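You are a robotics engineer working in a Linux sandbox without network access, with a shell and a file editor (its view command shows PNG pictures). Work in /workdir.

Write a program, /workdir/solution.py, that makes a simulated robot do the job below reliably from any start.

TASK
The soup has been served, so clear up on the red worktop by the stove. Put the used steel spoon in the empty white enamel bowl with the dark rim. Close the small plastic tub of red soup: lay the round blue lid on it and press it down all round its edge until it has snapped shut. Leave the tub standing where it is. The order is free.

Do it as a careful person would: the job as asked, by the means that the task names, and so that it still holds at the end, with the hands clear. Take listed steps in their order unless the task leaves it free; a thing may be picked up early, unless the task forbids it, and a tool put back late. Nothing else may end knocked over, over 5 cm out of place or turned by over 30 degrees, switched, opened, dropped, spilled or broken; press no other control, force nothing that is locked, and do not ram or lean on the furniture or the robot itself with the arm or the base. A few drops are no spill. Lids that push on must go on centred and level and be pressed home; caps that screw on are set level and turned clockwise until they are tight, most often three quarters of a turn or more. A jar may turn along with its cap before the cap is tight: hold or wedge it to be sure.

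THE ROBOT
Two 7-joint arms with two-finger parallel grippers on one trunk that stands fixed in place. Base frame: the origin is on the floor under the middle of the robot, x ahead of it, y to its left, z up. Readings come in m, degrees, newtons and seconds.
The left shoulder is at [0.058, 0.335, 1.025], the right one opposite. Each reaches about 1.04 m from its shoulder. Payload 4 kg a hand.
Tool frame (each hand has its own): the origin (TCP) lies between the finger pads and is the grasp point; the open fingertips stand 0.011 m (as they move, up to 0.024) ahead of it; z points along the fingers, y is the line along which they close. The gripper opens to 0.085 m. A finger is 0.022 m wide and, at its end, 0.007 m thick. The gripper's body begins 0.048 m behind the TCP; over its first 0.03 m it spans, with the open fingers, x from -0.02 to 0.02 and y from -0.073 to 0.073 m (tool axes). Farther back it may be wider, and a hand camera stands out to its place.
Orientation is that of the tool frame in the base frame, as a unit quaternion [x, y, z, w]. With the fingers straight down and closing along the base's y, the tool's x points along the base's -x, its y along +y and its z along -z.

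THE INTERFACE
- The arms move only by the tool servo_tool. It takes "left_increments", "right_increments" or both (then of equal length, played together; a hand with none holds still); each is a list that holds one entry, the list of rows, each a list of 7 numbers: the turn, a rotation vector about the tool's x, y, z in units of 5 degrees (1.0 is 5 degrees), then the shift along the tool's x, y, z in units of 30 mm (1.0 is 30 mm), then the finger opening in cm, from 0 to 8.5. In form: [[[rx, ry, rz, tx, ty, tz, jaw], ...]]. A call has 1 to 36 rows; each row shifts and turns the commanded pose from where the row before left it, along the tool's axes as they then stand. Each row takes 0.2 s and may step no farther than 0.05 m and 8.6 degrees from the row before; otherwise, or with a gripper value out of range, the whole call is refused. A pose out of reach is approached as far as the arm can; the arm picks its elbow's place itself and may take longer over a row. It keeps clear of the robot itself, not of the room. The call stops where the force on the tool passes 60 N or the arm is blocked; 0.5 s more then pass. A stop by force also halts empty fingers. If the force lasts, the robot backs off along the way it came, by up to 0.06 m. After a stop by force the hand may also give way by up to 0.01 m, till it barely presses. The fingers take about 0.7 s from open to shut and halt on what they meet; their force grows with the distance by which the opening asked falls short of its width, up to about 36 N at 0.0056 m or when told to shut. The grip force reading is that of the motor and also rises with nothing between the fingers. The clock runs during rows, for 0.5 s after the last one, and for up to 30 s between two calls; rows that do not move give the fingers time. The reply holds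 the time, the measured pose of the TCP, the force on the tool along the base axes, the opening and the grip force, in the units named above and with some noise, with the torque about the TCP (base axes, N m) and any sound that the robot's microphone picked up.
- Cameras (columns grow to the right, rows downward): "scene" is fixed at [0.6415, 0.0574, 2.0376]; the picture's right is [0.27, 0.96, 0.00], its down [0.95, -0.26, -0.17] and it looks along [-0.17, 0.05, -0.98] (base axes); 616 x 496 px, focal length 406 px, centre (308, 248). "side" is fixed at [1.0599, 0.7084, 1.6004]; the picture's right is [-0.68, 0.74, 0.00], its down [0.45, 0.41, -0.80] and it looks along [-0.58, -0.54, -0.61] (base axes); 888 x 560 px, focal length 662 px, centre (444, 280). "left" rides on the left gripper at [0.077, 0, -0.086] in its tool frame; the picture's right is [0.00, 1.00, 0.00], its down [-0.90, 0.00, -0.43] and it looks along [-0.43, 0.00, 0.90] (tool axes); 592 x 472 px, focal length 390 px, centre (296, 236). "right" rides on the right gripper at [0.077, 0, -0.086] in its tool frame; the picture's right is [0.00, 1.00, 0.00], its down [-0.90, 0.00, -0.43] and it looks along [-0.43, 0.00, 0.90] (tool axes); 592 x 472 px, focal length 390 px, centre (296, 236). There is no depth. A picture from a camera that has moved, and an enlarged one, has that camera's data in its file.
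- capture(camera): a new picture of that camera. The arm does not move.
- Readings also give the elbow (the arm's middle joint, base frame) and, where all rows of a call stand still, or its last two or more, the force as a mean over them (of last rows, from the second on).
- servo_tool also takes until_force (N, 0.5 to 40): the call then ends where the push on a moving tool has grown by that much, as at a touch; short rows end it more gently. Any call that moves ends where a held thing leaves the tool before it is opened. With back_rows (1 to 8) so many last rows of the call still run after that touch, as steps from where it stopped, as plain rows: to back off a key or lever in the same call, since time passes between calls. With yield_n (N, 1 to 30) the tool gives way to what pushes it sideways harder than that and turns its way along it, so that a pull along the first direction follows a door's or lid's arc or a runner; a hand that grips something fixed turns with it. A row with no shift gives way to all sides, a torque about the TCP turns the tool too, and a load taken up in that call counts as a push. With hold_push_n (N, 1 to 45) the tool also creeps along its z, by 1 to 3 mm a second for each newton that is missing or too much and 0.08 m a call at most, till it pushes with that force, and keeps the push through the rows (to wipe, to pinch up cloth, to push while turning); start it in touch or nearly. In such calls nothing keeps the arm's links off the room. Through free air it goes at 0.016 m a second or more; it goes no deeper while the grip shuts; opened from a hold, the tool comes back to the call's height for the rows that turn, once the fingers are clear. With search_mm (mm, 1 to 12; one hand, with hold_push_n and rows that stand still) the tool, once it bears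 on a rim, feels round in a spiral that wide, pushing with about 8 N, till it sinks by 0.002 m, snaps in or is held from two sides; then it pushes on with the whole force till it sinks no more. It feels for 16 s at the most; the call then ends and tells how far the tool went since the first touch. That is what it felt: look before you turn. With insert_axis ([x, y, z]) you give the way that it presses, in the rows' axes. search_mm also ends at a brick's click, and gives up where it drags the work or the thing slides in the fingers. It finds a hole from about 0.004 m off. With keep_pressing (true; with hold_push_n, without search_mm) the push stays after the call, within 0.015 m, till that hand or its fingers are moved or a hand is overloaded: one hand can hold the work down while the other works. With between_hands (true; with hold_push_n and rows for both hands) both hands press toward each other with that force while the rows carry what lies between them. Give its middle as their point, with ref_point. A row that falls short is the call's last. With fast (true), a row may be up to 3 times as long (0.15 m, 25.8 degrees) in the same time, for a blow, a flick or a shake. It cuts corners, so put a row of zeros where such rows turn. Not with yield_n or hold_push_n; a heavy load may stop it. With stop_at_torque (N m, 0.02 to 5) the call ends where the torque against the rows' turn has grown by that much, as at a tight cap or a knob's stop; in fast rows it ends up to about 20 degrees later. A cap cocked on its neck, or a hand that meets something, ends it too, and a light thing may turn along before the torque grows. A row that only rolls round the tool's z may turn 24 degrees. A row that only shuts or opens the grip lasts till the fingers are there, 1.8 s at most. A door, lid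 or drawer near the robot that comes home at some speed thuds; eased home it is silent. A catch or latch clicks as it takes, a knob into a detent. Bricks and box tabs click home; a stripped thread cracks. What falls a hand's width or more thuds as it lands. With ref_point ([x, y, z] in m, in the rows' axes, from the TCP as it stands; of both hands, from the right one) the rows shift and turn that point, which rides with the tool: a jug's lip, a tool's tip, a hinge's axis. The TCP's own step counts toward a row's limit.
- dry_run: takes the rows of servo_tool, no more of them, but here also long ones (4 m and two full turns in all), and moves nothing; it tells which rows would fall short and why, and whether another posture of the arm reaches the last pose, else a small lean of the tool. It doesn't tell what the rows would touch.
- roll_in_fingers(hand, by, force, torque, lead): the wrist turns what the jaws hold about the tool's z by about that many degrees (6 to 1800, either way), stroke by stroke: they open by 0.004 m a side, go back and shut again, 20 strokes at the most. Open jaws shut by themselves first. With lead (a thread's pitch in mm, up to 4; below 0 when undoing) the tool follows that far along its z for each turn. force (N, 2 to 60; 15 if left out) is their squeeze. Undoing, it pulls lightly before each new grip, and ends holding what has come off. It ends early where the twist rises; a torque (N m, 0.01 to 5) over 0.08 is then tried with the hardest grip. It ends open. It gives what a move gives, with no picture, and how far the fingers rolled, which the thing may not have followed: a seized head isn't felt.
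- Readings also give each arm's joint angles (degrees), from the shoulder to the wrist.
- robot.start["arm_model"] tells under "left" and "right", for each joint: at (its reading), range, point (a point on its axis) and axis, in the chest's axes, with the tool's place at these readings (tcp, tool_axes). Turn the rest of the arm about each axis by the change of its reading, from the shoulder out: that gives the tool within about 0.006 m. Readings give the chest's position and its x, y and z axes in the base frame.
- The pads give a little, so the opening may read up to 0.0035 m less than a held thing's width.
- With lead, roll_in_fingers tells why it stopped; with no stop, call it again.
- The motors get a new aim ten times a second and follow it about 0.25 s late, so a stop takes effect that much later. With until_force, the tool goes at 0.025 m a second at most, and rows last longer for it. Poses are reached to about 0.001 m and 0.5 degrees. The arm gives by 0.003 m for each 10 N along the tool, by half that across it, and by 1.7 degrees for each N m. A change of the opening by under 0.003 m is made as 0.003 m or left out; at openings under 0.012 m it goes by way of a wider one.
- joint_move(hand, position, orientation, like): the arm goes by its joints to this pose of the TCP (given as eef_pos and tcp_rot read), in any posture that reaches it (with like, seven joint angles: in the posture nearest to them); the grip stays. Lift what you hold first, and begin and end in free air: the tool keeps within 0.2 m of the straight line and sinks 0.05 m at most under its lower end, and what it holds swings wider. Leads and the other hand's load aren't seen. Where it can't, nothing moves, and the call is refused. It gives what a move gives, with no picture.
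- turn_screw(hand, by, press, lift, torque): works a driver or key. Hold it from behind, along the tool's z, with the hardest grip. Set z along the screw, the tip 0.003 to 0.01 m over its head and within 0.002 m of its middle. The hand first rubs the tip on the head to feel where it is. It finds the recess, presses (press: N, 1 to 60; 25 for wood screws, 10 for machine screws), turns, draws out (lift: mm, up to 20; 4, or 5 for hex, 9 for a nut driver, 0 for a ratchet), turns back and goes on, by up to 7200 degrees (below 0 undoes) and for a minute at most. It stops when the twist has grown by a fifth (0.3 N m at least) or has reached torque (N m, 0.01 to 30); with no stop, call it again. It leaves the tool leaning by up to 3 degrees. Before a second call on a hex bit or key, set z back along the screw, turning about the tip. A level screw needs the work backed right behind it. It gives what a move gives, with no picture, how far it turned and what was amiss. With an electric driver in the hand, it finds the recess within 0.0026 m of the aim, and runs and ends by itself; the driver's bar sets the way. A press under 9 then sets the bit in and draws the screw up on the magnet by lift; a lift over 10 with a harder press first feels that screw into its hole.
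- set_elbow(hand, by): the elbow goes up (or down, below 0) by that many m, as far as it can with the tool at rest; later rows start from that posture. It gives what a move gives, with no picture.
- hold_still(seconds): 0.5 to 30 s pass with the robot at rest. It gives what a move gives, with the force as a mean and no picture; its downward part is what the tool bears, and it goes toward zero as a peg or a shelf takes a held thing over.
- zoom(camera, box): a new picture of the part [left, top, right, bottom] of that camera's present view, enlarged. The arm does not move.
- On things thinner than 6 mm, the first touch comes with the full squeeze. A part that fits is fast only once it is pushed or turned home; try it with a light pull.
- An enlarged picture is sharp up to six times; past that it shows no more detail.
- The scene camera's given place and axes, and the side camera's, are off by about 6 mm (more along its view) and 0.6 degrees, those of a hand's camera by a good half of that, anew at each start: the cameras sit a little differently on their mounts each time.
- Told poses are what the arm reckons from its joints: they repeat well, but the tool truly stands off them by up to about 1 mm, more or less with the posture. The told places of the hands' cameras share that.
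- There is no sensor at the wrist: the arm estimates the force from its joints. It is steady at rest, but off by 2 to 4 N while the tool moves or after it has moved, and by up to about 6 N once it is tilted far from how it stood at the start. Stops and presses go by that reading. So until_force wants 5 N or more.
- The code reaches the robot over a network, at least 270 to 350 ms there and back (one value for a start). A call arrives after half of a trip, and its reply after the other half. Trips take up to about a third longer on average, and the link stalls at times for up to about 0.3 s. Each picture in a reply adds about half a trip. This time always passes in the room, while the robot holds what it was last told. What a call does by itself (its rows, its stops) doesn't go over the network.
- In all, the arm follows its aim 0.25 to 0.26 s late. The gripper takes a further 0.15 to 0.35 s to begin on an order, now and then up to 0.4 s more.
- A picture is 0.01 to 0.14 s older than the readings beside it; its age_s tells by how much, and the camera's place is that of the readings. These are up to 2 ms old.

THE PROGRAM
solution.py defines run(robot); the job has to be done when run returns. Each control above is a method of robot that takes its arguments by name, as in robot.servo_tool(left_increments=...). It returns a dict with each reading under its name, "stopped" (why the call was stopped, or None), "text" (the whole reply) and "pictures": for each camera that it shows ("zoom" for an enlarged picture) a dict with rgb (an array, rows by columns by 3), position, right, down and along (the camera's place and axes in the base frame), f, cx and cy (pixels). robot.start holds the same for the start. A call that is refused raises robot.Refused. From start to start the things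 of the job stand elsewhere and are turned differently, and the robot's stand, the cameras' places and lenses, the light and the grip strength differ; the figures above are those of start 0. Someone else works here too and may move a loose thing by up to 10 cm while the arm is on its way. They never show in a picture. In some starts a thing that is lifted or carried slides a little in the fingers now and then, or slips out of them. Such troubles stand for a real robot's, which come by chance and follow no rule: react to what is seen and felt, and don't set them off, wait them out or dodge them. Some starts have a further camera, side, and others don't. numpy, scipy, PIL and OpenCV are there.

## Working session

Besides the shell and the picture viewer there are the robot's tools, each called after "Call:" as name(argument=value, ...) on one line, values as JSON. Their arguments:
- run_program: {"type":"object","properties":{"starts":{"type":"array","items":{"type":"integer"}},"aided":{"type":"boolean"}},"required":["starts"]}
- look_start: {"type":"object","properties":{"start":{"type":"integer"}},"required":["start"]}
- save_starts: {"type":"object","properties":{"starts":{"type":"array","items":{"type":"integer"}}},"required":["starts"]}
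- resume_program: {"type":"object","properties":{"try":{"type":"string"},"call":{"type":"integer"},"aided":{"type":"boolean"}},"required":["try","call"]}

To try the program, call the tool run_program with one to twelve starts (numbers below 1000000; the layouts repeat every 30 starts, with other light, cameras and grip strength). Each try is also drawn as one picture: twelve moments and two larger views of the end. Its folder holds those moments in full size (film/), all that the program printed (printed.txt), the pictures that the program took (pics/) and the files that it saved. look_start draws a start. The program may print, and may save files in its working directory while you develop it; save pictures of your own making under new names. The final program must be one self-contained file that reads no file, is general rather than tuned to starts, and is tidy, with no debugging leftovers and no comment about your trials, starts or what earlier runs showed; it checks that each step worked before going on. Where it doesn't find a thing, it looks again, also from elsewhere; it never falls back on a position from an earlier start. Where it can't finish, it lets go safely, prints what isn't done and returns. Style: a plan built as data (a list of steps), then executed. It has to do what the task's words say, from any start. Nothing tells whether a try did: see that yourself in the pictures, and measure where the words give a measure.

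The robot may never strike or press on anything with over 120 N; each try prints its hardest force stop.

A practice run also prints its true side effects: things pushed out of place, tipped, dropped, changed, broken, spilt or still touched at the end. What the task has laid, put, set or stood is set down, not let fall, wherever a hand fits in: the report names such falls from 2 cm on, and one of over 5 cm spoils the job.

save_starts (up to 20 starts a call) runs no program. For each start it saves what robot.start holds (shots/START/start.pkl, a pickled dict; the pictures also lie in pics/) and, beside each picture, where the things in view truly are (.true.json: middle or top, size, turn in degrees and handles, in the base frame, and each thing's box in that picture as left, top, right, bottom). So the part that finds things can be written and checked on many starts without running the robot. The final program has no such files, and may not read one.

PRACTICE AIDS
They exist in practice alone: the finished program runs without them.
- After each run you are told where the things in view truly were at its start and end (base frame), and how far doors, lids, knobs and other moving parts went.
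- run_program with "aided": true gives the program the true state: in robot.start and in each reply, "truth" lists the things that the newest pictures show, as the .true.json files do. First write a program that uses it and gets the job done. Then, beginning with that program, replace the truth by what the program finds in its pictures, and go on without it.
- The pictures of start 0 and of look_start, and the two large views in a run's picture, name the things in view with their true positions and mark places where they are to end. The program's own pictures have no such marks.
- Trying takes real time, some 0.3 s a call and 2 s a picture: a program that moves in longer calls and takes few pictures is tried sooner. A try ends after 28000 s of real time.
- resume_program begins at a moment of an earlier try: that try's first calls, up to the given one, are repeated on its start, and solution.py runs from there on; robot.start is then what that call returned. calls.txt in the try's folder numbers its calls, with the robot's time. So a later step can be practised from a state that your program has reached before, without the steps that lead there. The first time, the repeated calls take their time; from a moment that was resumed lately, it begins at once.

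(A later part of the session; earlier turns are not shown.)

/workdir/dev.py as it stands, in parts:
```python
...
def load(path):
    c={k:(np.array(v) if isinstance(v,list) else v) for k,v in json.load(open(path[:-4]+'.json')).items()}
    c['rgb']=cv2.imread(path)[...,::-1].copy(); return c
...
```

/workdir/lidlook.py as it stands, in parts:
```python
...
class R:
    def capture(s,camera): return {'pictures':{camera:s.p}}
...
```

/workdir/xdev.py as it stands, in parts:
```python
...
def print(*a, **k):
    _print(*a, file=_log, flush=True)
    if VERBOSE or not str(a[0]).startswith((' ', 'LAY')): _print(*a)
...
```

Call:
run_program(starts=[1077,1078,1079,1080,1081,1082,1083,1084,1085])

```text
start 1077: the program ran to its end; ended at 338 s after 144 calls; force stops 0; side effects: none; picture: runs/076_start1077/film.png
truly, at the start (base frame, m): spoon middle [0.648, 0.076, 0.914], turned 35.0 degrees; enamel bowl middle [0.794, -0.029, 0.953], turned 114.0 degrees; soup tub middle [0.689, -0.255, 0.945], turned -145.0 degrees; soup tub lid middle [0.604, -0.137, 0.915], turned -135.0 degrees
truly, at the end (base frame, m): spoon middle [0.766, -0.018, 0.966], turned -20.0 degrees; enamel bowl middle [0.794, -0.029, 0.953], turned 114.0 degrees; soup tub middle [0.693, -0.254, 0.945], turned -145.0 degrees
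truly, parts that move: stove-side top drawer slides from 0 (shut) to 410 (open) mm: 0 at the start, 0 to 0 on the way, 0 at the end; front right burner knob turns from 0 (shut) to 170 (open) degrees: 0 at the start, 0 to 0 on the way, 0 at the end; back right burner knob turns from 0 (shut) to 170 (open) degrees: 0 at the start, 0 to 0 on the way, 0 at the end; stove-side second drawer slides from 0 (shut) to 410 (open) mm: 0 at the start, 0 to 0 on the way, 0 at the end; end wall cabinet door turns from 0 (shut) to 95 (open) degrees: 0 at the start, 0 to 0 on the way, 0 at the end
Now: put the spoon in the bowl.
Now: lay the lid on the tub.
Now: centre the lid.
Now: press the lid shut all round.
Done: put the spoon in the bowl.
Done: lay the lid on the tub.
Done: centre the lid.
Done: press the lid shut all round.

start 1078: the program ran to its end; ended at 290 s after 129 calls; force stops 0; side effects: none; picture: runs/076_start1078/film.png
truly, at the start (base frame, m): spoon middle [0.677, 0.12, 0.914], turned -138.0 degrees; enamel bowl middle [0.837, -0.012, 0.953], turned -135.0 degrees; soup tub middle [0.685, -0.175, 0.945], turned -44.0 degrees; soup tub lid middle [0.564, -0.072, 0.915], turned -135.0 degrees
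truly, at the end (base frame, m): spoon middle [0.807, -0.013, 0.965], turned 0.0 degrees; enamel bowl middle [0.837, -0.012, 0.953], turned -135.0 degrees; soup tub middle [0.687, -0.173, 0.945], turned -44.0 degrees; soup tub lid middle [0.687, -0.173, 0.978], turned -133.0 degrees
truly, parts that move: front right burner knob turns from 0 (shut) to 170 (open) degrees: 0 at the start, 0 to 0 on the way, 0 at the end; stove-side top drawer slides from 0 (shut) to 410 (open) mm: 0 at the start, 0 to 0 on the way, 0 at the end; back right burner knob turns from 0 (shut) to 170 (open) degrees: 0 at the start, 0 to 0 on the way, 0 at the end; stove-side second drawer slides from 0 (shut) to 410 (open) mm: 0 at the start, 0 to 0 on the way, 0 at the end; hood light switch turns from -12 (shut) to 12 (open) degrees: -12 at the start, -12 to -12 on the way, -12 at the end
Now: put the spoon in the bowl.
Now: lay the lid on the tub.
Now: press the lid shut all round.
Done: put the spoon in the bowl.
Done: lay the lid on the tub.
Done: centre the lid.
Done: press the lid shut all round.

start 1079: the program ran to its end; ended at 335 s after 144 calls; force stops 0; side effects: none; picture: runs/076_start1079/film.png
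truly, at the start (base frame, m): spoon middle [0.792, 0.054, 0.914], turned -137.0 degrees; enamel bowl middle [0.972, -0.031, 0.953], turned -135.0 degrees; soup tub middle [0.844, -0.129, 0.945], turned -45.0 degrees
truly, at the end (base frame, m): spoon middle [0.943, -0.02, 0.966], turned -20.0 degrees; enamel bowl middle [0.972, -0.031, 0.953], turned -135.0 degrees; soup tub middle [0.848, -0.122, 0.945], turned -45.0 degrees; spice jar middle [0.897, -0.151, 1.422], turned -138.0 degrees
truly, parts that move: stove-side top drawer slides from 0 (shut) to 410 (open) mm: 0 at the start, 0 to 0 on the way, 0 at the end; front right burner knob turns from 0 (shut) to 170 (open) degrees: 0 at the start, 0 to 0 on the way, 0 at the end; back right burner knob turns from 0 (shut) to 170 (open) degrees: 0 at the start, 0 to 0 on the way, 0 at the end; stove-side second drawer slides from 0 (shut) to 410 (open) mm: 0 at the start, 0 to 0 on the way, 0 at the end
Now: put the spoon in the bowl.
Now: lay the lid on the tub.
Now: centre the lid.
Now: press the lid shut all round.
Done: put the spoon in the bowl.
Done: lay the lid on the tub.
Done: centre the lid.
Done: press the lid shut all round.

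start 1080: the program ran to its end; ended at 365 s after 161 calls; force stops 0; side effects: none; picture: runs/076_start1080/film.png
truly, at the start (base frame, m): spoon middle [0.765, 0.171, 0.914], turned 73.0 degrees; enamel bowl middle [0.849, 0.031, 0.953], turned -49.0 degrees; soup tub middle [0.765, -0.14, 0.945], turned -85.0 degrees; soup tub lid middle [0.597, -0.039, 0.915], turned -135.0 degrees
truly, at the end (base frame, m): spoon middle [0.874, 0.012, 0.966], turned 0.0 degrees; enamel bowl middle [0.904, 0.013, 0.953], turned -48.0 degrees; soup tub middle [0.767, -0.139, 0.945], turned -85.0 degrees; soup tub lid middle [0.767, -0.139, 0.978], turned -136.0 degrees
truly, parts that move: front right burner knob turns from 0 (shut) to 170 (open) degrees: 0 at the start, 0 to 0 on the way, 0 at the end; stove-side top drawer slides from 0 (shut) to 410 (open) mm: 0 at the start, 0 to 0 on the way, 0 at the end; back right burner knob turns from 0 (shut) to 170 (open) degrees: 0 at the start, 0 to 0 on the way, 0 at the end; stove-side second drawer slides from 0 (shut) to 410 (open) mm: 0 at the start, 0 to 0 on the way, 0 at the end; end wall cabinet door turns from 0 (shut) to 95 (open) degrees: 0 at the start, 0 to 0 on the way, 0 at the end
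Now: put the spoon in the bowl.
Now: lay the lid on the tub.
Now: centre the lid.
Now: press the lid shut all round.
Done: put the spoon in the bowl.
Done: lay the lid on the tub.
Done: centre the lid.
Done: press the lid shut all round.

start 1081: the program ran to its end; ended at 298 s after 130 calls; force stops 0; side effects: none; picture: runs/076_start1081/film.png
truly, at the start (base frame, m): spoon middle [0.65, 0.147, 0.914], turned -128.0 degrees; enamel bowl middle [0.91, -0.04, 0.953], turned -46.0 degrees; soup tub middle [0.771, -0.2, 0.945], turned 133.0 degrees; soup tub lid middle [0.609, -0.071, 0.915], turned -135.0 degrees
truly, at the end (base frame, m): spoon middle [0.879, -0.04, 0.966], turned 0.0 degrees; enamel bowl middle [0.91, -0.04, 0.953], turned -46.0 degrees; soup tub middle [0.772, -0.2, 0.945], turned 133.0 degrees
truly, parts that move: front right burner knob turns from 0 (shut) to 170 (open) degrees: 0 at the start, 0 to 0 on the way, 0 at the end; stove-side top drawer slides from 0 (shut) to 410 (open) mm: 0 at the start, 0 to 0 on the way, 0 at the end; back right burner knob turns from 0 (shut) to 170 (open) degrees: 0 at the start, 0 to 0 on the way, 0 at the end; stove-side second drawer slides from 0 (shut) to 410 (open) mm: 0 at the start, 0 to 0 on the way, 0 at the end
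Now: put the spoon in the bowl.
Now: lay the lid on the tub.
Now: press the lid shut all round.
Done: put the spoon in the bowl.
Done: lay the lid on the tub.
Done: centre the lid.
Done: press the lid shut all round.

start 1082: the program ran to its end; ended at 405 s after 168 calls; force stops 0; side effects: none; picture: runs/076_start1082/film.png
truly, at the start (base frame, m): spoon middle [0.712, 0.077, 0.914], turned -105.0 degrees; enamel bowl middle [0.837, -0.116, 0.953], turned -14.0 degrees; soup tub middle [0.743, -0.327, 0.945], turned -113.0 degrees; soup tub lid middle [0.604, -0.137, 0.915], turned -135.0 degrees
truly, at the end (base frame, m): spoon middle [0.805, -0.116, 0.967], turned 0.0 degrees; enamel bowl middle [0.837, -0.116, 0.953], turned -14.0 degrees; soup tub middle [0.747, -0.322, 0.945], turned -113.0 degrees
truly, parts that move: stove-side top drawer slides from 0 (shut) to 410 (open) mm: 0 at the start, 0 to 0 on the way, 0 at the end; front right burner knob turns from 0 (shut) to 170 (open) degrees: 0 at the start, 0 to 0 on the way, 0 at the end; back right burner knob turns from 0 (shut) to 170 (open) degrees: 0 at the start, 0 to 0 on the way, 0 at the end; stove-side second drawer slides from 0 (shut) to 410 (open) mm: 0 at the start, 0 to 0 on the way, 0 at the end
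Now: put the spoon in the bowl.
That did not work: the spoon is no longer where it was.
Now: put the spoon in the bowl.
Now: lay the lid on the tub.
Now: centre the lid.
That did not work: the tub is no longer where it was.
Now: centre the lid.
Now: press the lid shut all round.
Done: put the spoon in the bowl.
Done: lay the lid on the tub.
Done: centre the lid.
Done: press the lid shut all round.

start 1083: the program ran to its end; ended at 388 s after 157 calls; force stops 0; side effects: none; picture: runs/076_start1083/film.png
truly, at the start (base frame, m): spoon middle [0.603, 0.026, 0.914], turned 38.0 degrees; enamel bowl middle [0.841, -0.03, 0.953], turned 46.0 degrees; soup tub middle [0.757, -0.193, 0.945], turned 17.0 degrees; soup tub lid middle [0.636, -0.099, 0.915], turned -135.0 degrees
truly, at the end (base frame, m): spoon middle [0.812, -0.019, 0.966], turned -20.0 degrees; enamel bowl middle [0.841, -0.03, 0.953], turned 46.0 degrees; soup tub middle [0.758, -0.193, 0.945], turned 17.0 degrees
truly, parts that move: stove-side top drawer slides from 0 (shut) to 410 (open) mm: 0 at the start, 0 to 0 on the way, 0 at the end; front right burner knob turns from 0 (shut) to 170 (open) degrees: 0 at the start, 0 to 0 on the way, 0 at the end; stove-side second drawer slides from 0 (shut) to 410 (open) mm: 0 at the start, 0 to 0 on the way, 0 at the end; back right burner knob turns from 0 (shut) to 170 (open) degrees: 0 at the start, 0 to 0 on the way, 0 at the end; end wall cabinet door turns from 0 (shut) to 95 (open) degrees: 0 at the start, 0 to 0 on the way, 0 at the end
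Now: put the spoon in the bowl.
That did not work: the spoon is no longer where it was.
Now: put the spoon in the bowl.
Now: lay the lid on the tub.
Now: centre the lid.
Now: press the lid shut all round.
Done: put the spoon in the bowl.
Done: lay the lid on the tub.
Done: centre the lid.
Done: press the lid shut all round.

start 1084: the program ran to its end; ended at 330 s after 146 calls; force stops 0; side effects: none; picture: runs/076_start1084/film.png
truly, at the start (base frame, m): spoon middle [0.667, 0.145, 0.914], turned -80.0 degrees; enamel bowl middle [0.809, 0.016, 0.953], turned -45.0 degrees; soup tub middle [0.638, -0.147, 0.945], turned 50.0 degrees; soup tub lid middle [0.549, -0.011, 0.915], turned -135.0 degrees
truly, at the end (base frame, m): spoon middle [0.781, 0.015, 0.965], turned -1.0 degrees; enamel bowl middle [0.809, 0.016, 0.953], turned -45.0 degrees; soup tub middle [0.636, -0.143, 0.945], turned 50.0 degrees
truly, parts that move: stove-side top drawer slides from 0 (shut) to 410 (open) mm: 0 at the start, 0 to 0 on the way, 0 at the end; back right burner knob turns from 0 (shut) to 170 (open) degrees: 0 at the start, 0 to 0 on the way, 0 at the end; stove-side second drawer slides from 0 (shut) to 410 (open) mm: 0 at the start, 0 to 0 on the way, 0 at the end; hood light switch turns from -12 (shut) to 12 (open) degrees: -12 at the start, -12 to -12 on the way, -12 at the end
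Now: put the spoon in the bowl.
Now: lay the lid on the tub.
Now: centre the lid.
Now: press the lid shut all round.
Done: put the spoon in the bowl.
Done: lay the lid on the tub.
Done: centre the lid.
Done: press the lid shut all round.

start 1085: the program ran to its end; ended at 342 s after 148 calls; force stops 0; side effects: none; picture: runs/076_start1085/film.png
truly, at the start (base frame, m): spoon middle [0.8, 0.146, 0.914], turned 150.0 degrees; enamel bowl middle [0.975, -0.034, 0.953], turned -135.0 degrees; soup tub middle [0.8, -0.243, 0.945], turned 25.0 degrees
truly, at the end (base frame, m): spoon middle [0.944, -0.023, 0.967], turned -20.0 degrees; enamel bowl middle [0.975, -0.034, 0.953], turned -135.0 degrees; soup tub middle [0.803, -0.243, 0.945], turned 26.0 degrees
truly, parts that move: front right burner knob turns from 0 (shut) to 170 (open) degrees: 0 at the start, 0 to 0 on the way, 0 at the end; stove-side top drawer slides from 0 (shut) to 410 (open) mm: 0 at the start, 0 to 0 on the way, 0 at the end; back right burner knob turns from 0 (shut) to 170 (open) degrees: 0 at the start, 0 to 0 on the way, 0 at the end; stove-side second drawer slides from 0 (shut) to 410 (open) mm: 0 at the start, 0 to 0 on the way, 0 at the end; end wall cabinet door turns from 0 (shut) to 95 (open) degrees: 0 at the start, 0 to 0 on the way, 0 at the end
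Now: put the spoon in the bowl.
Now: lay the lid on the tub.
Now: press the lid shut all round.
Done: put the spoon in the bowl.
Done: lay the lid on the tub.
Done: centre the lid.
Done: press the lid shut all round.
```

```bash
cd /workdir && sed -n 45,100p runs/075_start1071/calls.txt | tr '\n' ';'; echo; python3 - <<'E'
import cv2, glob, numpy as np, os, json
fs = sorted(glob.glob('runs/075_start1071/pics/*.png'))
print([os.path.basename(f) for f in fs][:30])
r=[i for i,f in enumerate(fs) if f.endswith('right.png') and '/000_' not in f]
sel=fs[r[0]-1:r[0]+11]
ims=[]
for f in sel:
    im=cv2.resize(cv2.imread(f),(400,320)); cv2.putText(im,os.path.basename(f),(5,20),0,0.7,(0,255,255),2); ims.append(im)
    print(os.path.basename(f),json.load(open(f[:-4]+'.json'))['position'])
cv2.imwrite('tmp/p.png',np.vstack([np.hstack(ims[i:i+4]) for i in range(0,12,4)]))
E
cat xdev.py; cat build.sh; ls x*.py
```

```text
45 108.8 s capture;46 114.5 s joint_move;47 116.7 s servo_tool;48 121.0 s joint_move;49 123.0 s servo_tool;50 123.3 s capture;51 125.5 s servo_tool;52 125.8 s capture;53 128.5 s servo_tool;54 132.3 s servo_tool;55 133.6 s servo_tool;56 135.9 s servo_tool;57 136.2 s capture;58 138.0 s servo_tool;59 139.9 s servo_tool;60 145.1 s joint_move;61 149.5 s joint_move;62 150.9 s servo_tool;63 152.9 s servo_tool;64 153.2 s capture;65 155.4 s servo_tool;66 156.4 s servo_tool;67 159.0 s servo_tool;68 160.6 s servo_tool;69 161.8 s servo_tool;70 163.2 s servo_tool;71 164.8 s servo_tool;72 166.8 s servo_tool;73 167.2 s capture;74 169.6 s servo_tool;75 171.2 s servo_tool;76 172.8 s servo_tool;77 174.6 s servo_tool;78 183.3 s joint_move;79 187.0 s joint_move;80 187.3 s capture;81 190.6 s joint_move;82 190.9 s capture;83 194.7 s joint_move;84 195.0 s capture;85 198.0 s joint_move;86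 201.8 s joint_move;87 203.8 s servo_tool;88 204.1 s capture;89 208.3 s joint_move;90 211.4 s joint_move;91 211.7 s capture;92 215.3 s joint_move;93 215.6 s capture;94 218.6 s joint_move;95 218.9 s capture;96 221.9 s joint_move;97 225.6 s joint_move;98 226.0 s capture;99 230.2 s joint_move;100 233.9 s joint_move;
['000_left.png', '000_right.png', '000_scene.png', '000_side.png', '001_scene.png', '006_left.png', '012_left.png', '017_left.png', '031_left.png', '036_left.png', '047_left.png', '061_left.png', '068_right.png', '070_right.png', '077_right.png', '086_right.png', '096_right.png', '105_left.png', '107_left.png', '110_left.png', '114_right.png', '118_left.png', '120_left.png', '122_left.png', '126_right.png', '130_left.png', '132_left.png', '134_left.png', '138_right.png', '141_left.png']
061_left.png [0.5854, 0.1147, 1.4098]
068_right.png [0.7099, -0.0098, 1.1446]
070_right.png [0.7075, -0.0128, 1.0702]
077_right.png [0.6515, -0.0585, 1.1457]
086_right.png [0.4012, -0.2589, 1.0007]
096_right.png [0.4653, -0.1811, 1.0606]
105_left.png [0.5911, 0.1164, 1.4099]
107_left.png [0.7322, 0.0705, 1.2999]
110_left.png [0.543, 0.1651, 1.2998]
114_right.png [0.4769, -0.2008, 1.3304]
118_left.png [0.5862, 0.1143, 1.4102]
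120_left.png [0.7273, 0.0723, 1.3]


# ======== development only
import functools, time as _time
np.set_printoptions(suppress=True, precision=4, linewidth=200)
SHOW = ('spoon', 'enamel bowl', 'soup tub', 'soup tub lid')
VERBOSE = False; _print = print; _log = open('log.txt', 'w')
def print(*a, **k):
    _print(*a, file=_log, flush=True)
    if VERBOSE or not str(a[0]).startswith((' ', 'LAY')): _print(*a)
def _fmt(x):
    if isinstance(x, tuple): return '(' + ', '.join(_fmt(y) for y in x) + ')'
    if isinstance(x, float): return '%.3f' % x
    return str(x)
def _trace(name):
    f = globals()[name]
    @functools.wraps(f)
    def g(*a, **k):
        r = f(*a, **k); print('   ', name, '->', _fmt(r)); return r
    globals()[name] = g
for _n in ('fit_worktop', 'fit_round', 'plan_slide', 'find_lid', 'find_tub', 'find_bowl', 'fit_spoon', 'lid_in_hand', 'look_at_cover', 'find_handle', 'find_tub_under', 'plan_lid'):
    if _n in globals(): _trace(_n)
_ftl = fit_tilted_lid
def fit_tilted_lid(view, guess, normal=UP, reach=0.012):
    r = _ftl(view, guess, normal, reach)
    print('    fit_tilted_lid' if reach > 0.005 else '     in hand', '->', _fmt(r)); return r
class Spy:
    def __init__(s, robot): s.r = robot; s.start = robot.start; s.Refused = robot.Refused; s.n = 0
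    def __getattr__(s, name):
        def call(**k):
            s.n += 1
            try: r = getattr(s.r, name)(**k)
            except s.r.Refused as e:
                print('  #%d %s REFUSED %s' % (s.n, name, e)); raise
            if name == 'capture':
                print('  #%d capture %s' % (s.n, k['camera']), '; '.join('%s %s y%s t%s %s' % (t['name'].split()[-1], t['centre'], t.get('yaw'), t['tilt'], t['foot_top_z']) for t in r.get('truth', []) if t['name'] in SHOW))
            else:
                h = k.get('hand') or ('left' if 'left_increments' in k else 'right')
                extra = [l[:90] for l in r['text'].split('\n') if not l.startswith(('left_', 'right_', 'chest', 'time', 'right joints', 'left joints'))]
                print('  #%d %s %s t=%.0f' % (s.n, name, h[0], r['time']), r[h + '_eef_pos'], 'F', r[h + '_force'], 'gap', r[h + '_finger_gap'], 'G', r[h + '_grip_force'], np.round(r[h + '_joint angles']).astype(int), *extra)
            return r
        return call
if 'run' in globals():
    _run = run
    def run(robot): _run(Spy(robot))
#!/bin/bash
# build.sh extra.py ... : concatenates the parts and the extras
cd /workdir; cat parts/*.py "$@" > solution.py; python3 -m py_compile solution.py
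x1.py
x10.py
x11.py
x12.py
x13.py
x14.py
x15.py
x16.py
x2.py
x3.py
x4.py
x5.py
x6.py
x7.py
x8.py
x9.py
xdev.py
xres.py
xspoon.py
```

View /workdir/tmp/p.png

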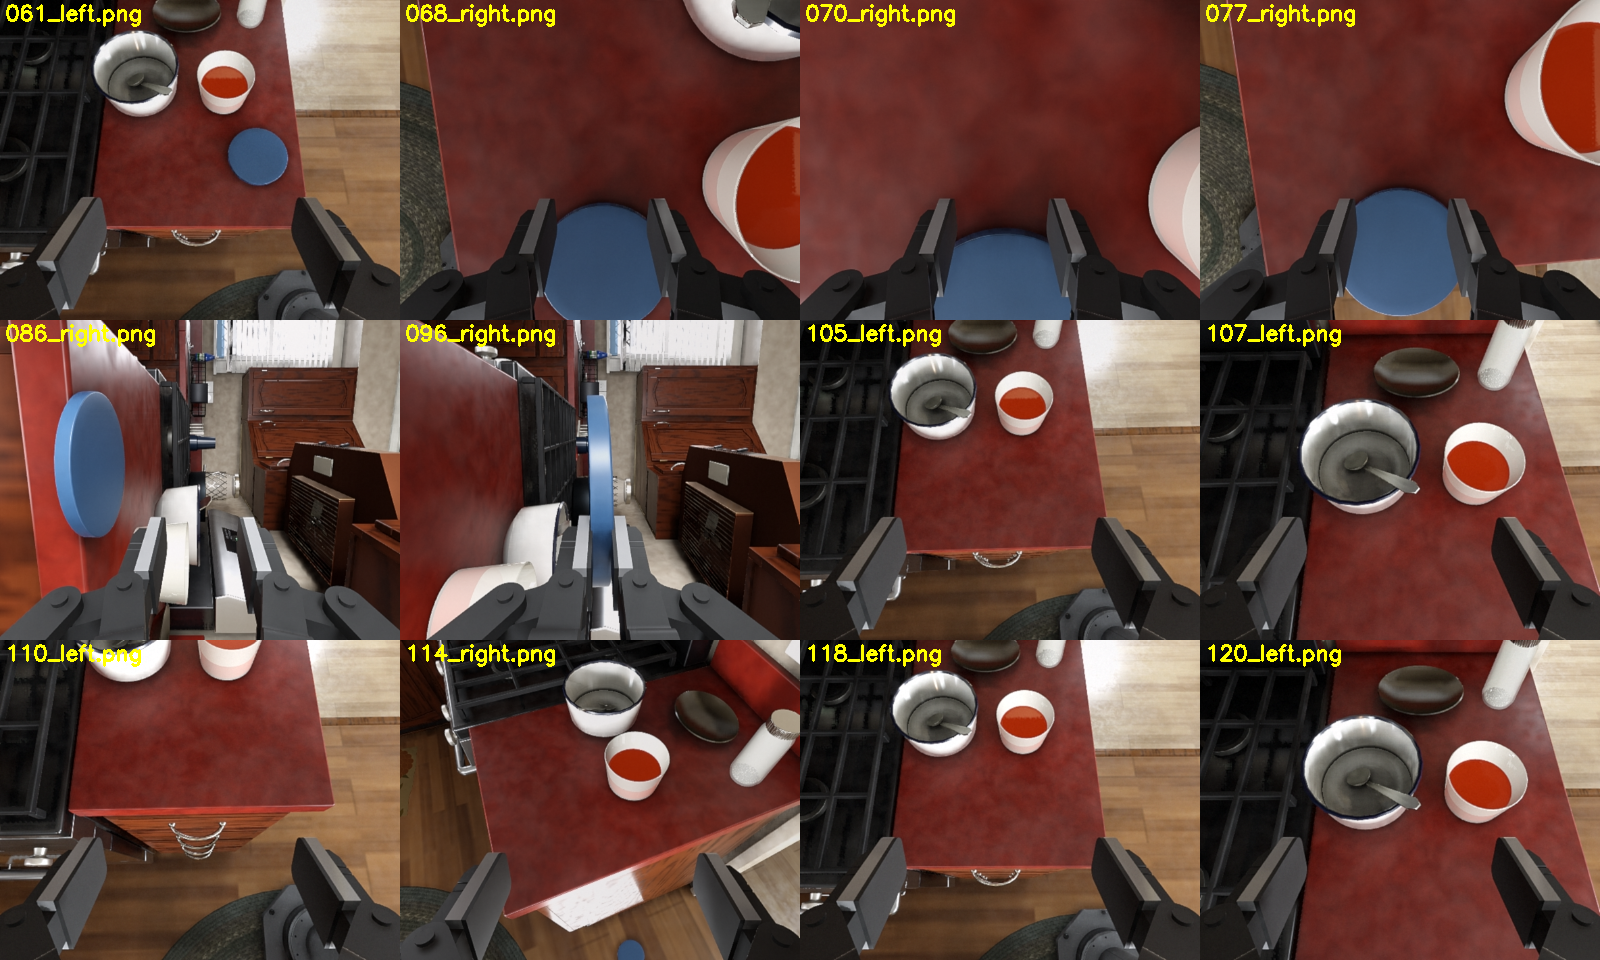

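View /workdir/runs/075_start1071/film.png

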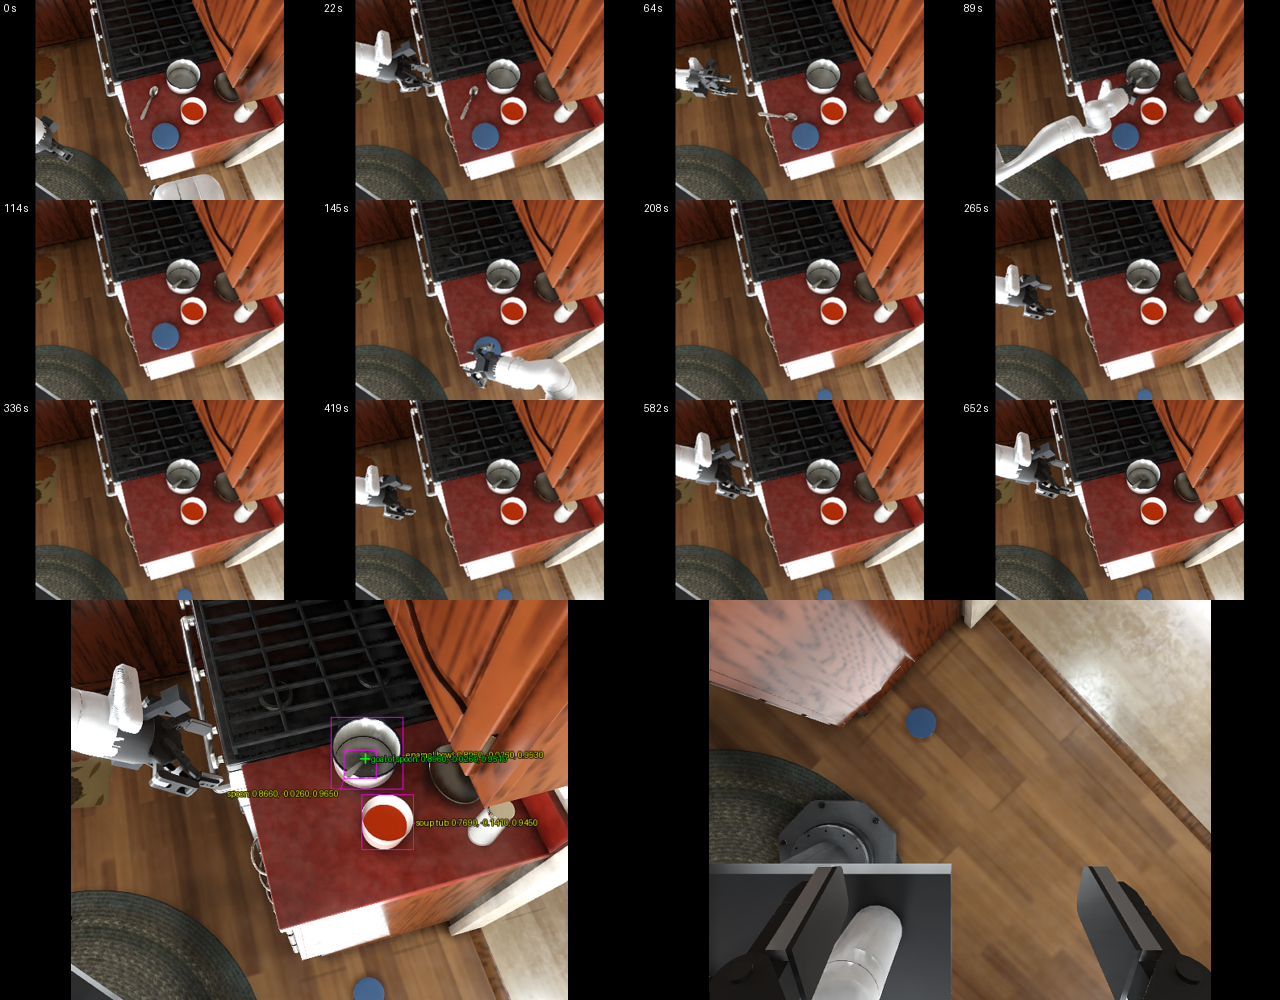

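```bash
cd /workdir && cp solution.py tmp/solution_v7.py && cp -r parts parts_v7 && cat xres.py && cat x16.py && cat > x17.py <<'E'

def run(robot):
    r = robot.start
    def show(r):
        print(r['time'], r['right_eef_pos'], 'gap', r['right_finger_gap'], 'G', r['right_grip_force'], 'F', r['right_force'], [l for l in r['text'].split('\n') if l.startswith(('heard', 'stopped'))])
        for t in r.get('truth', []):
            if 'tub' in t['name']: print('   ', t['name'], t['centre'], t.get('tilt'))
    show(r)
    for _ in range(4):
        show(robot.capture(camera='right'))
        show(robot.capture(camera='scene'))
E
./build.sh x17.py
```

```text
import pickle
def resumed(robot, s, side, jaw, **scene):
    robot = Spy(robot)
    now = robot.start; robot.start = pickle.load(open(f'/workdir/shots/{s}/start.pkl', 'rb'))
    job = Job(robot)
    if 'left_eef_pos' not in now: now = robot.hold_still(seconds=0.5)
    for arm in job.arms.values():
        arm.reply = now; arm.aim = arm.pose
    job.arm = job.arms[side]; job.arm.jaw = jaw
    job.scene = Scene(**scene)
    return job
VERBOSE = True

# test of the put-back paths: good holds are rejected at each stage in turn
_lih, _count = lid_in_hand, [0]
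def lid_in_hand(arm, view):
    r = _lih(arm, view); _count[0] += 1
    if _count[0] in (1, 3, 6): raise Trouble('TEST lid')
    return r
_ssb, _sc = set_spoon_in_bowl, [0]
def _set(job):
    _sc[0] += 1
    if _sc[0] == 1:
        job.arm.move(carry_stops(job.arm.aim, job.scene.bowl, job.way[1], job.way[0])[2], pace=0.02, swing=5)
        raise Trouble('TEST spoon')
    _ssb(job)
PLAN[0].steps[2] = _set
_p2 = print
def print(*a, **k):
    t = str(a[0])
    if t.startswith(('Now', 'Done')) or 'TEST' in t: _print(*a, file=_log, flush=True)
    else: _p2(*a, **k)
```

Call:
resume_program(try="075_start1071", call=74, aided=true)

```text
start 1071: the program crashed; ended at 170 s after 1 calls; force stops 0; side effects: soup tub lid on the floor; picture: runs/077_start1071/film.png
truly, at the start (base frame, m): spoon middle [0.725, 0.058, 0.914], turned 8.0 degrees; enamel bowl middle [0.896, -0.026, 0.953], turned -135.0 degrees; soup tub middle [0.769, -0.141, 0.945], turned -127.0 degrees; soup tub lid middle [0.624, -0.086, 0.915], turned -135.0 degrees
truly, at the end (base frame, m): spoon middle [0.866, -0.026, 0.965], turned -1.0 degrees; enamel bowl middle [0.896, -0.026, 0.953], turned -135.0 degrees; soup tub middle [0.769, -0.141, 0.945], turned -127.0 degrees; shaker cap middle [0.868, -0.337, 1.04], turned -135.0 degrees; sugar shaker middle [0.868, -0.337, 0.977], turned -135.0 degrees; stove-side top drawer middle [0.761, -0.05, 0.768], slid to 0.0 (shut 0.0, open 0.41); spoon rest middle [0.974, -0.231, 0.922], turned -135.0 degrees
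truly, parts that move: front right burner knob turns from 0 (shut) to 170 (open) degrees: 0 at the start, 0 to 0 on the way, 0 at the end; stove-side top drawer slides from 0 (shut) to 410 (open) mm: 0 at the start, 0 to 0 on the way, 0 at the end; back right burner knob turns from 0 (shut) to 170 (open) degrees: 0 at the start, 0 to 0 on the way, 0 at the end; stove-side second drawer slides from 0 (shut) to 410 (open) mm: 0 at the start, 0 to 0 on the way, 0 at the end; end wall cabinet door turns from 0 (shut) to 95 (open) degrees: 0 at the start, 0 to 0 on the way, 0 at the end
169.6 [0.6616, -0.1877, 1.0592] gap 0.0 G 29.4 F [2.4, 1.5, 2.2] ['stopped in row 7 (right hand): the held thing left the tool; the commanded pose is now the measured one']
    soup tub [0.769, -0.141, 0.945] 0
Traceback (most recent call last):
  File "solution.py", line 1492, in run
    show(robot.capture(camera='right'))
    ~~~~^^^^^^^^^^^^^^^^^^^^^^^^^^^^^^^
  File "solution.py", line 1487, in show
    print(r['time'], r['right_eef_pos'], 'gap', r['right_finger_gap'], 'G', r['right_grip_force'], 'F', r['right_force'], [l for l in r['text'].split('\n') if l.startswith(('heard', 'stopped'))])
          ~^^^^^^^^
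KeyError: 'time'
```

```bash
cd /workdir && ./build.sh && md5sum solution.py && grep -c "" runs/*/printed.txt | wc -l && grep -H "left the tool\|slipped\|no longer in the fingers" runs/0[4-7]*/printed.txt | grep -v "^runs/070" | cut -c1-170
```

```text
16365c86cd89e6f243509a3f4eb84d78  solution.py
264
runs/040_start120/printed.txt:That did not work: the lid has slipped in the fingers.
runs/040_start120/printed.txt:That did not work: the lid has slipped in the fingers.
runs/040_start121/printed.txt:That did not work: the right hand stopped: stopped in row 5 (right hand): the held thing left the tool; the commanded pose is now the measur
runs/040_start121/printed.txt:That did not work: the lid has slipped in the fingers.
runs/040_start125/printed.txt:That did not work: the lid has slipped in the fingers.
runs/040_start126/printed.txt:That did not work: the left hand stopped: stopped in row 1 (left hand): the held thing left the tool; the commanded pose is now the measured
runs/040_start126/printed.txt:That did not work: the left hand stopped: stopped in row 9 (left hand): the held thing left the tool; the commanded pose is now the measured
runs/040_start128/printed.txt:That did not work: the lid has slipped in the fingers.
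runs/040_start128/printed.txt:That did not work: the lid has slipped in the fingers.
runs/040_start129/printed.txt:That did not work: the right hand stopped: stopped in row 3 (right hand): the held thing left the tool; the commanded pose is now the measur
runs/040_start129/printed.txt:That did not work: the right hand stopped: stopped in row 1 (right hand): the held thing left the tool; the commanded pose is now the measur
runs/040_start129/printed.txt:That did not work: the right hand stopped: stopped in row 6 (right hand): the held thing left the tool; the commanded pose is now the measur
runs/040_start129/printed.txt:That did not work: the right hand stopped: stopped in row 7 (right hand): the held thing left the tool; the commanded pose is now the measur
runs/040_start129/printed.txt:That did not work: the right hand stopped: stopped in row 3 (right hand): the held thing left the tool; the commanded pose is now the measur
runs/040_start129/printed.txt:That did not work: the right hand stopped: stopped in row 5 (right hand): the held thing left the tool; the commanded pose is now the measur
runs/040_start132/printed.txt:That did not work: the lid has slipped in the fingers.
runs/049_start138/printed.txt:That did not work: the lid has slipped in the fingers.
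runs/049_start138/printed.txt:That did not work: the lid has slipped in the fingers.
runs/049_start138/printed.txt:That did not work: the lid has slipped in the fingers.
runs/049_start138/printed.txt:That did not work: the lid has slipped in the fingers.
runs/049_start138/printed.txt:That did not work: the lid has slipped in the fingers.
runs/049_start138/printed.txt:That did not work: the lid has slipped in the fingers.
runs/049_start138/printed.txt:That did not work: the lid has slipped in the fingers.
runs/049_start138/printed.txt:That did not work: the lid has slipped in the fingers.
runs/049_start143/printed.txt:That did not work: the right hand stopped: stopped in row 8 (right hand): the held thing left the tool; the commanded pose is now the measur
runs/050_start145/printed.txt:That did not work: the lid has slipped in the fingers.
runs/050_start145/printed.txt:That did not work: the lid has slipped in the fingers.
runs/050_start148/printed.txt:That did not work: the right hand stopped: stopped in row 5 (right hand): the held thing left the tool; the commanded pose is now the measur
runs/050_start148/printed.txt:That did not work: the right hand stopped: stopped in row 3 (right hand): the held thing left the tool; the commanded pose is now the measur
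runs/050_start148/printed.txt:While withdrawing: the right hand stopped: stopped in row 1 (right hand): the held thing left the tool; the commanded pose is now the measur
runs/050_start148/printed.txt:That did not work: the right hand stopped: stopped in row 1 (right hand): the held thing left the tool; the commanded pose is now the measur
runs/050_start148/printed.txt:That did not work: the right hand stopped: stopped in row 11 (right hand): the held thing left the tool; the commanded pose is now the measu
runs/050_start149/printed.txt:That did not work: the lid has slipped in the fingers.
runs/050_start151/printed.txt:That did not work: the right hand stopped: stopped in row 13 (right hand): the held thing left the tool; the commanded pose is now the measu
runs/050_start151/printed.txt:That did not work: the left hand stopped: stopped in row 1 (left hand): the held thing left the tool; the commanded pose is now the measured
runs/050_start151/printed.txt:That did not work: the left hand stopped: stopped in row 1 (left hand): the held thing left the tool; the commanded pose is now the measured
runs/050_start152/printed.txt:That did not work: the right hand stopped: stopped in row 6 (right hand): the held thing left the tool; the commanded pose is now the measur
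runs/050_start152/printed.txt:That did not work: the lid has slipped in the fingers.
runs/050_start157/printed.txt:That did not work: the lid has slipped in the fingers.
runs/050_start157/printed.txt:That did not work: the lid has slipped in the fingers.
runs/050_start159/printed.txt:That did not work: the right hand stopped: stopped in row 9 (right hand): the held thing left the tool; the commanded pose is now the measur
runs/052_start175/printed.txt:That did not work: the lid has slipped in the fingers.
runs/052_start175/printed.txt:That did not work: the lid has slipped in the fingers.
runs/052_start176/printed.txt:That did not work: the lid has slipped in the fingers.
runs/053_start183/printed.txt:That did not work: the lid has slipped in the fingers.
runs/053_start184/printed.txt:That did not work: the lid has slipped in the fingers.
runs/053_start184/printed.txt:That did not work: the lid has slipped in the fingers.
runs/056_start177/printed.txt:That did not work: the lid has slipped in the fingers.
runs/056_start177/printed.txt:That did not work: the lid has slipped in the fingers.
runs/060_start208/printed.txt:That did not work: the lid has slipped in the fingers.
runs/060_start212/printed.txt:That did not work: the lid has slipped in the fingers.
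runs/060_start216/printed.txt:That did not work: the lid has slipped in the fingers.
runs/061_start193/printed.txt:That did not work: the lid has slipped in the fingers.
runs/062_start219/printed.txt:That did not work: the lid has slipped in the fingers.
runs/062_start224/printed.txt:That did not work: the lid has slipped in the fingers.
runs/063_start240/printed.txt:That did not work: the lid has slipped in the fingers.
runs/064_start1020/printed.txt:That did not work: the lid has slipped in the fingers.
runs/064_start1022/printed.txt:That did not work: the lid has slipped in the fingers.
runs/064_start1030/printed.txt:That did not work: the lid has slipped in the fingers.
runs/064_start1030/printed.txt:That did not work: the lid has slipped in the fingers.
runs/064_start1030/printed.txt:That did not work: the lid has slipped in the fingers.
runs/071_start1039/printed.txt:That did not work: the lid has slipped in the fingers.
runs/074_start1060/printed.txt:That did not work: the lid has slipped in the fingers.
runs/075_start1071/printed.txt:That did not work: the right hand stopped: stopped in row 7 (right hand): the held thing left the tool; the commanded pose is now the measu
runs/077_start1071/printed.txt:169.6 [0.6616, -0.1877, 1.0592] gap 0.0 G 29.4 F [2.4, 1.5, 2.2] ['stopped in row 7 (right hand): the held thing left the tool; the command
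```

```bash
cd /workdir && ls runs | sed 's/_start/ /' | awk '{a[$1]=a[$1]" "$2} END{for(k in a) print k":"a[k]}' | sort | tail -45; sed -n 452,510p solution.py; sed -n 586,640p solution.py; sed -n 803,825p solution.py
```

```text
031: 3
032: 3
033: 3
034: 16 21 3 4
035: 3
036: 3
037: 21 3 4 7
038: 21
039: 21
040: 120 121 122 125 126 128 129 130 131 132
041: 129
042: 129
044: 129
045: 129
046: 129
047: 129
048: 129
049: 133 134 135 136 137 138 139 140 141 142 143 144
050: 145 146 147 148 149 150 151 152 153 154 157 159
051: 129 137 148 151
052: 160 161 162 163 167 169 173 175 176 179 180 185
053: 164 165 166 168 170 181 182 183 184 186 187 188
054: 184
055: 184
056: 138 145 151 171 172 174 177 178 184 189 190 191
057: 138
058: 138
059: 138
060: 194 198 199 200 203 206 208 209 210 212 215 216
061: 192 193 195 196 197 199 201 202 212 216
062: 217 218 219 220 221 222 223 224 225 226 227 228
063: 229 230 231 232 233 234 235 236 237 238 239 240
064: 1020 1021 1022 1023 1024 1025 1026 1027 1028 1029 1030 1031
066: 1022
067: 1022
068: 1022
069: 1022
070: 241 242 243 244 245 246 247 250 254 255 259 263
071: 1032 1033 1034 1035 1036 1037 1038 1039 1040 1041 1042 1043
072: 1039
073: 1044 1045 1046 1047 1048 1049 1050 1051 1052 1053 1054 1055
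074: 1056 1057 1058 1059 1060 1061 1062 1063 1064 1065 1066 1067
075: 1068 1069 1070 1071 1072 1073 1074 1075 1076
076: 1077 1078 1079 1080 1081 1082 1083 1084 1085
077: 1071
# ---------------------------------------------------------------- the arms and the room

def tip_reach(gap):
    """How far the fingertips stand ahead of the TCP at this opening."""
    return np.sqrt(0.0571 ** 2 - (gap / 2 - 0.005) ** 2) - 0.0328


def hand_balls(gap):
    """Balls (x, y, z, radius) in the tool frame that fill out the hand, with some room to spare."""
    half, tip = gap / 2, tip_reach(gap)
    finger = [(x, half + 0.0035, tip - back, 0.004) for x in (-0.007, 0.007) for back in (0.004, 0.017, 0.03)]
    finger += [(0, half + 0.008, tip - 0.014, 0.007), (0, half + 0.010, tip - 0.03, 0.009),
               (0, half + 0.014, tip - 0.049, 0.015), (0, 0.044 + 0.15 * gap, -0.067, 0.018), (0.055, 0.03, -0.153, 0.032)]
    body = [(0, 0, z, 0.045) for z in (-0.095, -0.13, -0.17, -0.21, -0.25)]
    body += [(0, 0, -0.065, 0.028), (-0.034, 0, -0.103, 0.028), (0.045, 0, -0.105, 0.028), (0.078, 0, -0.105, 0.031)]
    return np.r_[finger, np.multiply(finger, [1, -1, 1, 1]), body]


def carried(balls, pose):
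    """Balls given in the tool frame, in the base frame."""
    centres = pose[0][..., None, :] + balls[..., :3] @ np.swapaxes(pose[1], -1, -2)
    return np.concatenate([centres, np.broadcast_to(balls[..., 3:], (*centres.shape[:-1], 1))], -1)


class Room:
    """What an arm has to keep clear of: the furniture round the worktop, upright round things and the bowl."""

    # From and to, in the worktop's u, v and height.
    FURNITURE = np.array([
        [(0.0, 0.0, 0.0), (TOP_DEPTH, TOP_WIDTH, TOP_Z)],
        [(-0.06, 0.03, 0.0), (0.0, TOP_WIDTH, 0.86)],  # drawer handles
        [(-0.04, TOP_WIDTH, 0.0), (0.7, 1.3, 0.95)],  # stove
        [(-0.12, TOP_WIDTH, 0.0), (0.0, 1.3, 0.9)],  # its knobs and door handle
        [(0.25, -0.02, 1.33), (0.7, 0.46, 2.3)],  # wall cupboard
        [(0.12, 0.43, 1.44), (0.7, 1.3, 2.3)],  # hood
        [(0.62, -1.5, 0.0), (0.8, 1.3, 2.3)],  # wall
    ])

    def __init__(self, top, posts=(), bowl=None, back=0.4):
        """Posts are a top's middle and a shape. From u = `back` on stand the things that are no part of the job."""
        self.top, self.posts, self.bowl = top, posts, bowl
        self.boxes = [*self.FURNITURE, [(back, 0.015, TOP_Z), (0.7, TOP_WIDTH, 1.05)]]

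    def is_clear(self, balls):
        points = balls[..., :3]
        if self.top is None:
            return (points[..., 2] - balls[..., 3] > 1.05).all(-1)
        local = self.top.local(points)
        free = [np.linalg.norm(local - np.clip(local, low, high), axis=-1) for low, high in self.boxes]
        for centre, (radius, foot_radius, height) in self.posts:
            over = points[..., 2] - centre[2]
            beside = apart(points, centre) - np.interp(over, (-height, 0), (foot_radius, radius))
            free.append(np.hypot(np.maximum(beside, 0), np.maximum(over, 0)))
        if self.bowl is not None:
            wall = np.interp(points[..., 2], (TOP_Z, TOP_Z + 0.04, BOWL_Z), (BOWL_FOOT_R, BOWL_R - 0.004, BOWL_R))
            free.append(np.hypot(apart(points, self.bowl) - wall, np.maximum(points[..., 2] - BOWL_Z, 0)) - 0.006)
        return (np.min(free, 0) > balls[..., 3]).all(-1)


        a, b, tcp = (self.forward(postures)[0][0].reshape(-1, len(first), 3) for postures in (first, last, path))
        near = np.linalg.norm(tcp - a - share * (b - a), axis=-1) < 0.19
        return (room.is_clear(balls) & near & (tcp[..., 2] > np.minimum(a, b)[..., 2] - 0.045)).all(0)

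    def follow(self, postures, stops, room, gap):
        """Simulate straight moves from the first stop through the others; tells for which postures they go well."""
        postures, good = postures.copy(), np.ones(len(postures), bool)
        for a, b in zip(stops, stops[1:]):
            for position, axes in between(a, b, 0.025, 8) if good.any() else ():
                live = np.nonzero(good)[0]
                if len(live):
                    postures[live], reached = self.solve(postures[live], (position[live], axes[live]), 3)
                    good[live] = reached & self.allows(postures[live]) & room.is_clear(self.balls(postures[live], gap))
        return good


# ---------------------------------------------------------------- poses of the hand

ENTRY_Z = 1.16


def entry_above(chain, top, pose):
    """A pose high over and short of this one, clear of the wall cupboard, to which the arm can swing safely."""
    pose = chain.drawn_in((at_height(pose[0], ENTRY_Z), pose[1]), 0.66)
    foremost = np.maximum(top.local(chain.wrist(pose)), top.local(pose[0]))[..., :1]
    upright = pose[1][..., 2, 2:] < -0.3
    return shifted(pose, -np.maximum(foremost - 0.1, 0) * upright * top.u)


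def approach_stops(chain, top, pose):
    """The stops by which the hand comes down to just over a pose."""
    hover = chain.drawn_in(shifted(pose, 0.1 * UP), 0.71)
    return [entry_above(chain, top, pose), hover, shifted(pose, 0.025 * UP), shifted(pose, 0.006 * UP)]


def leaving_stops(chain, top, pose):
    """The stops by which the hand backs off along its fingers and rises into free air."""
    position, axes = back = shifted(pose, -0.03 * pose[1][..., 2])
    raised = at_height(position, np.maximum(position[..., 2], 1.06)), axes
    return [back, chain.drawn_in(raised, 0.71), entry_above(chain, top, back)]


def fingertip_pose(point, axes, gap=0.0):
    """The pose with these axes at which the fingertips' lowest corner rests on the point."""
    corner = np.multiply.outer(-0.007 * np.clip(20 * axes[..., 2, 0], -1, 1), [1, 0, 0]) + [0, 0, tip_reach(gap) - 0.004]
    return point + 0.004 * UP - turned(axes, corner), axes


def edge_on(tip, azimuth, tilt=90, roll=90):
    """The pose of a hand on its side, with the middle between its shut fingertips at `tip`."""
    axes = tool_axes(azimuth, tilt, roll)
    return tip - tip_reach(0) * axes[..., 2], axes


def pinch_stops(pinch):

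    def passable(self, room, stops, gap):
        """Of several ways (arrays of stops), those that the arm can follow: their numbers and first postures."""
        which, postures = self.chain.postures_for(stops[0]) if len(stops[0][0]) else (np.zeros(0, int), np.zeros((0, 7)))
        good = self.chain.follow(postures, pick(stops, which), room, gap)
        return which[good], postures[good]

    def plan(self, room, stops, gap, costs):
        """Of several ways, the cheapest that the arm can follow: its number and first posture."""
        costs = costs - self.chance * np.random.gumbel(size=len(costs))
        order = np.argsort(costs)[:np.isfinite(costs).sum()]
        order = order[np.all([self.chain.stretch(stop) < 0.722 for stop in pick(stops, order)], 0)]
        for batch in np.array_split(order, len(order) // 60 + 1):
            which, postures = self.passable(room, pick(stops, batch), gap)
            if len(which):
                effort = np.abs(postures[:, 2]) / 150 + np.abs(postures - self.posture).sum(1) / 1000
                best = (costs[batch[which]] + effort).argmin()
                return batch[which[best]], postures[best]
        raise Trouble(f'the {self.side} arm cannot reach there')


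# ---------------------------------------------------------------- what is known of the scene
```

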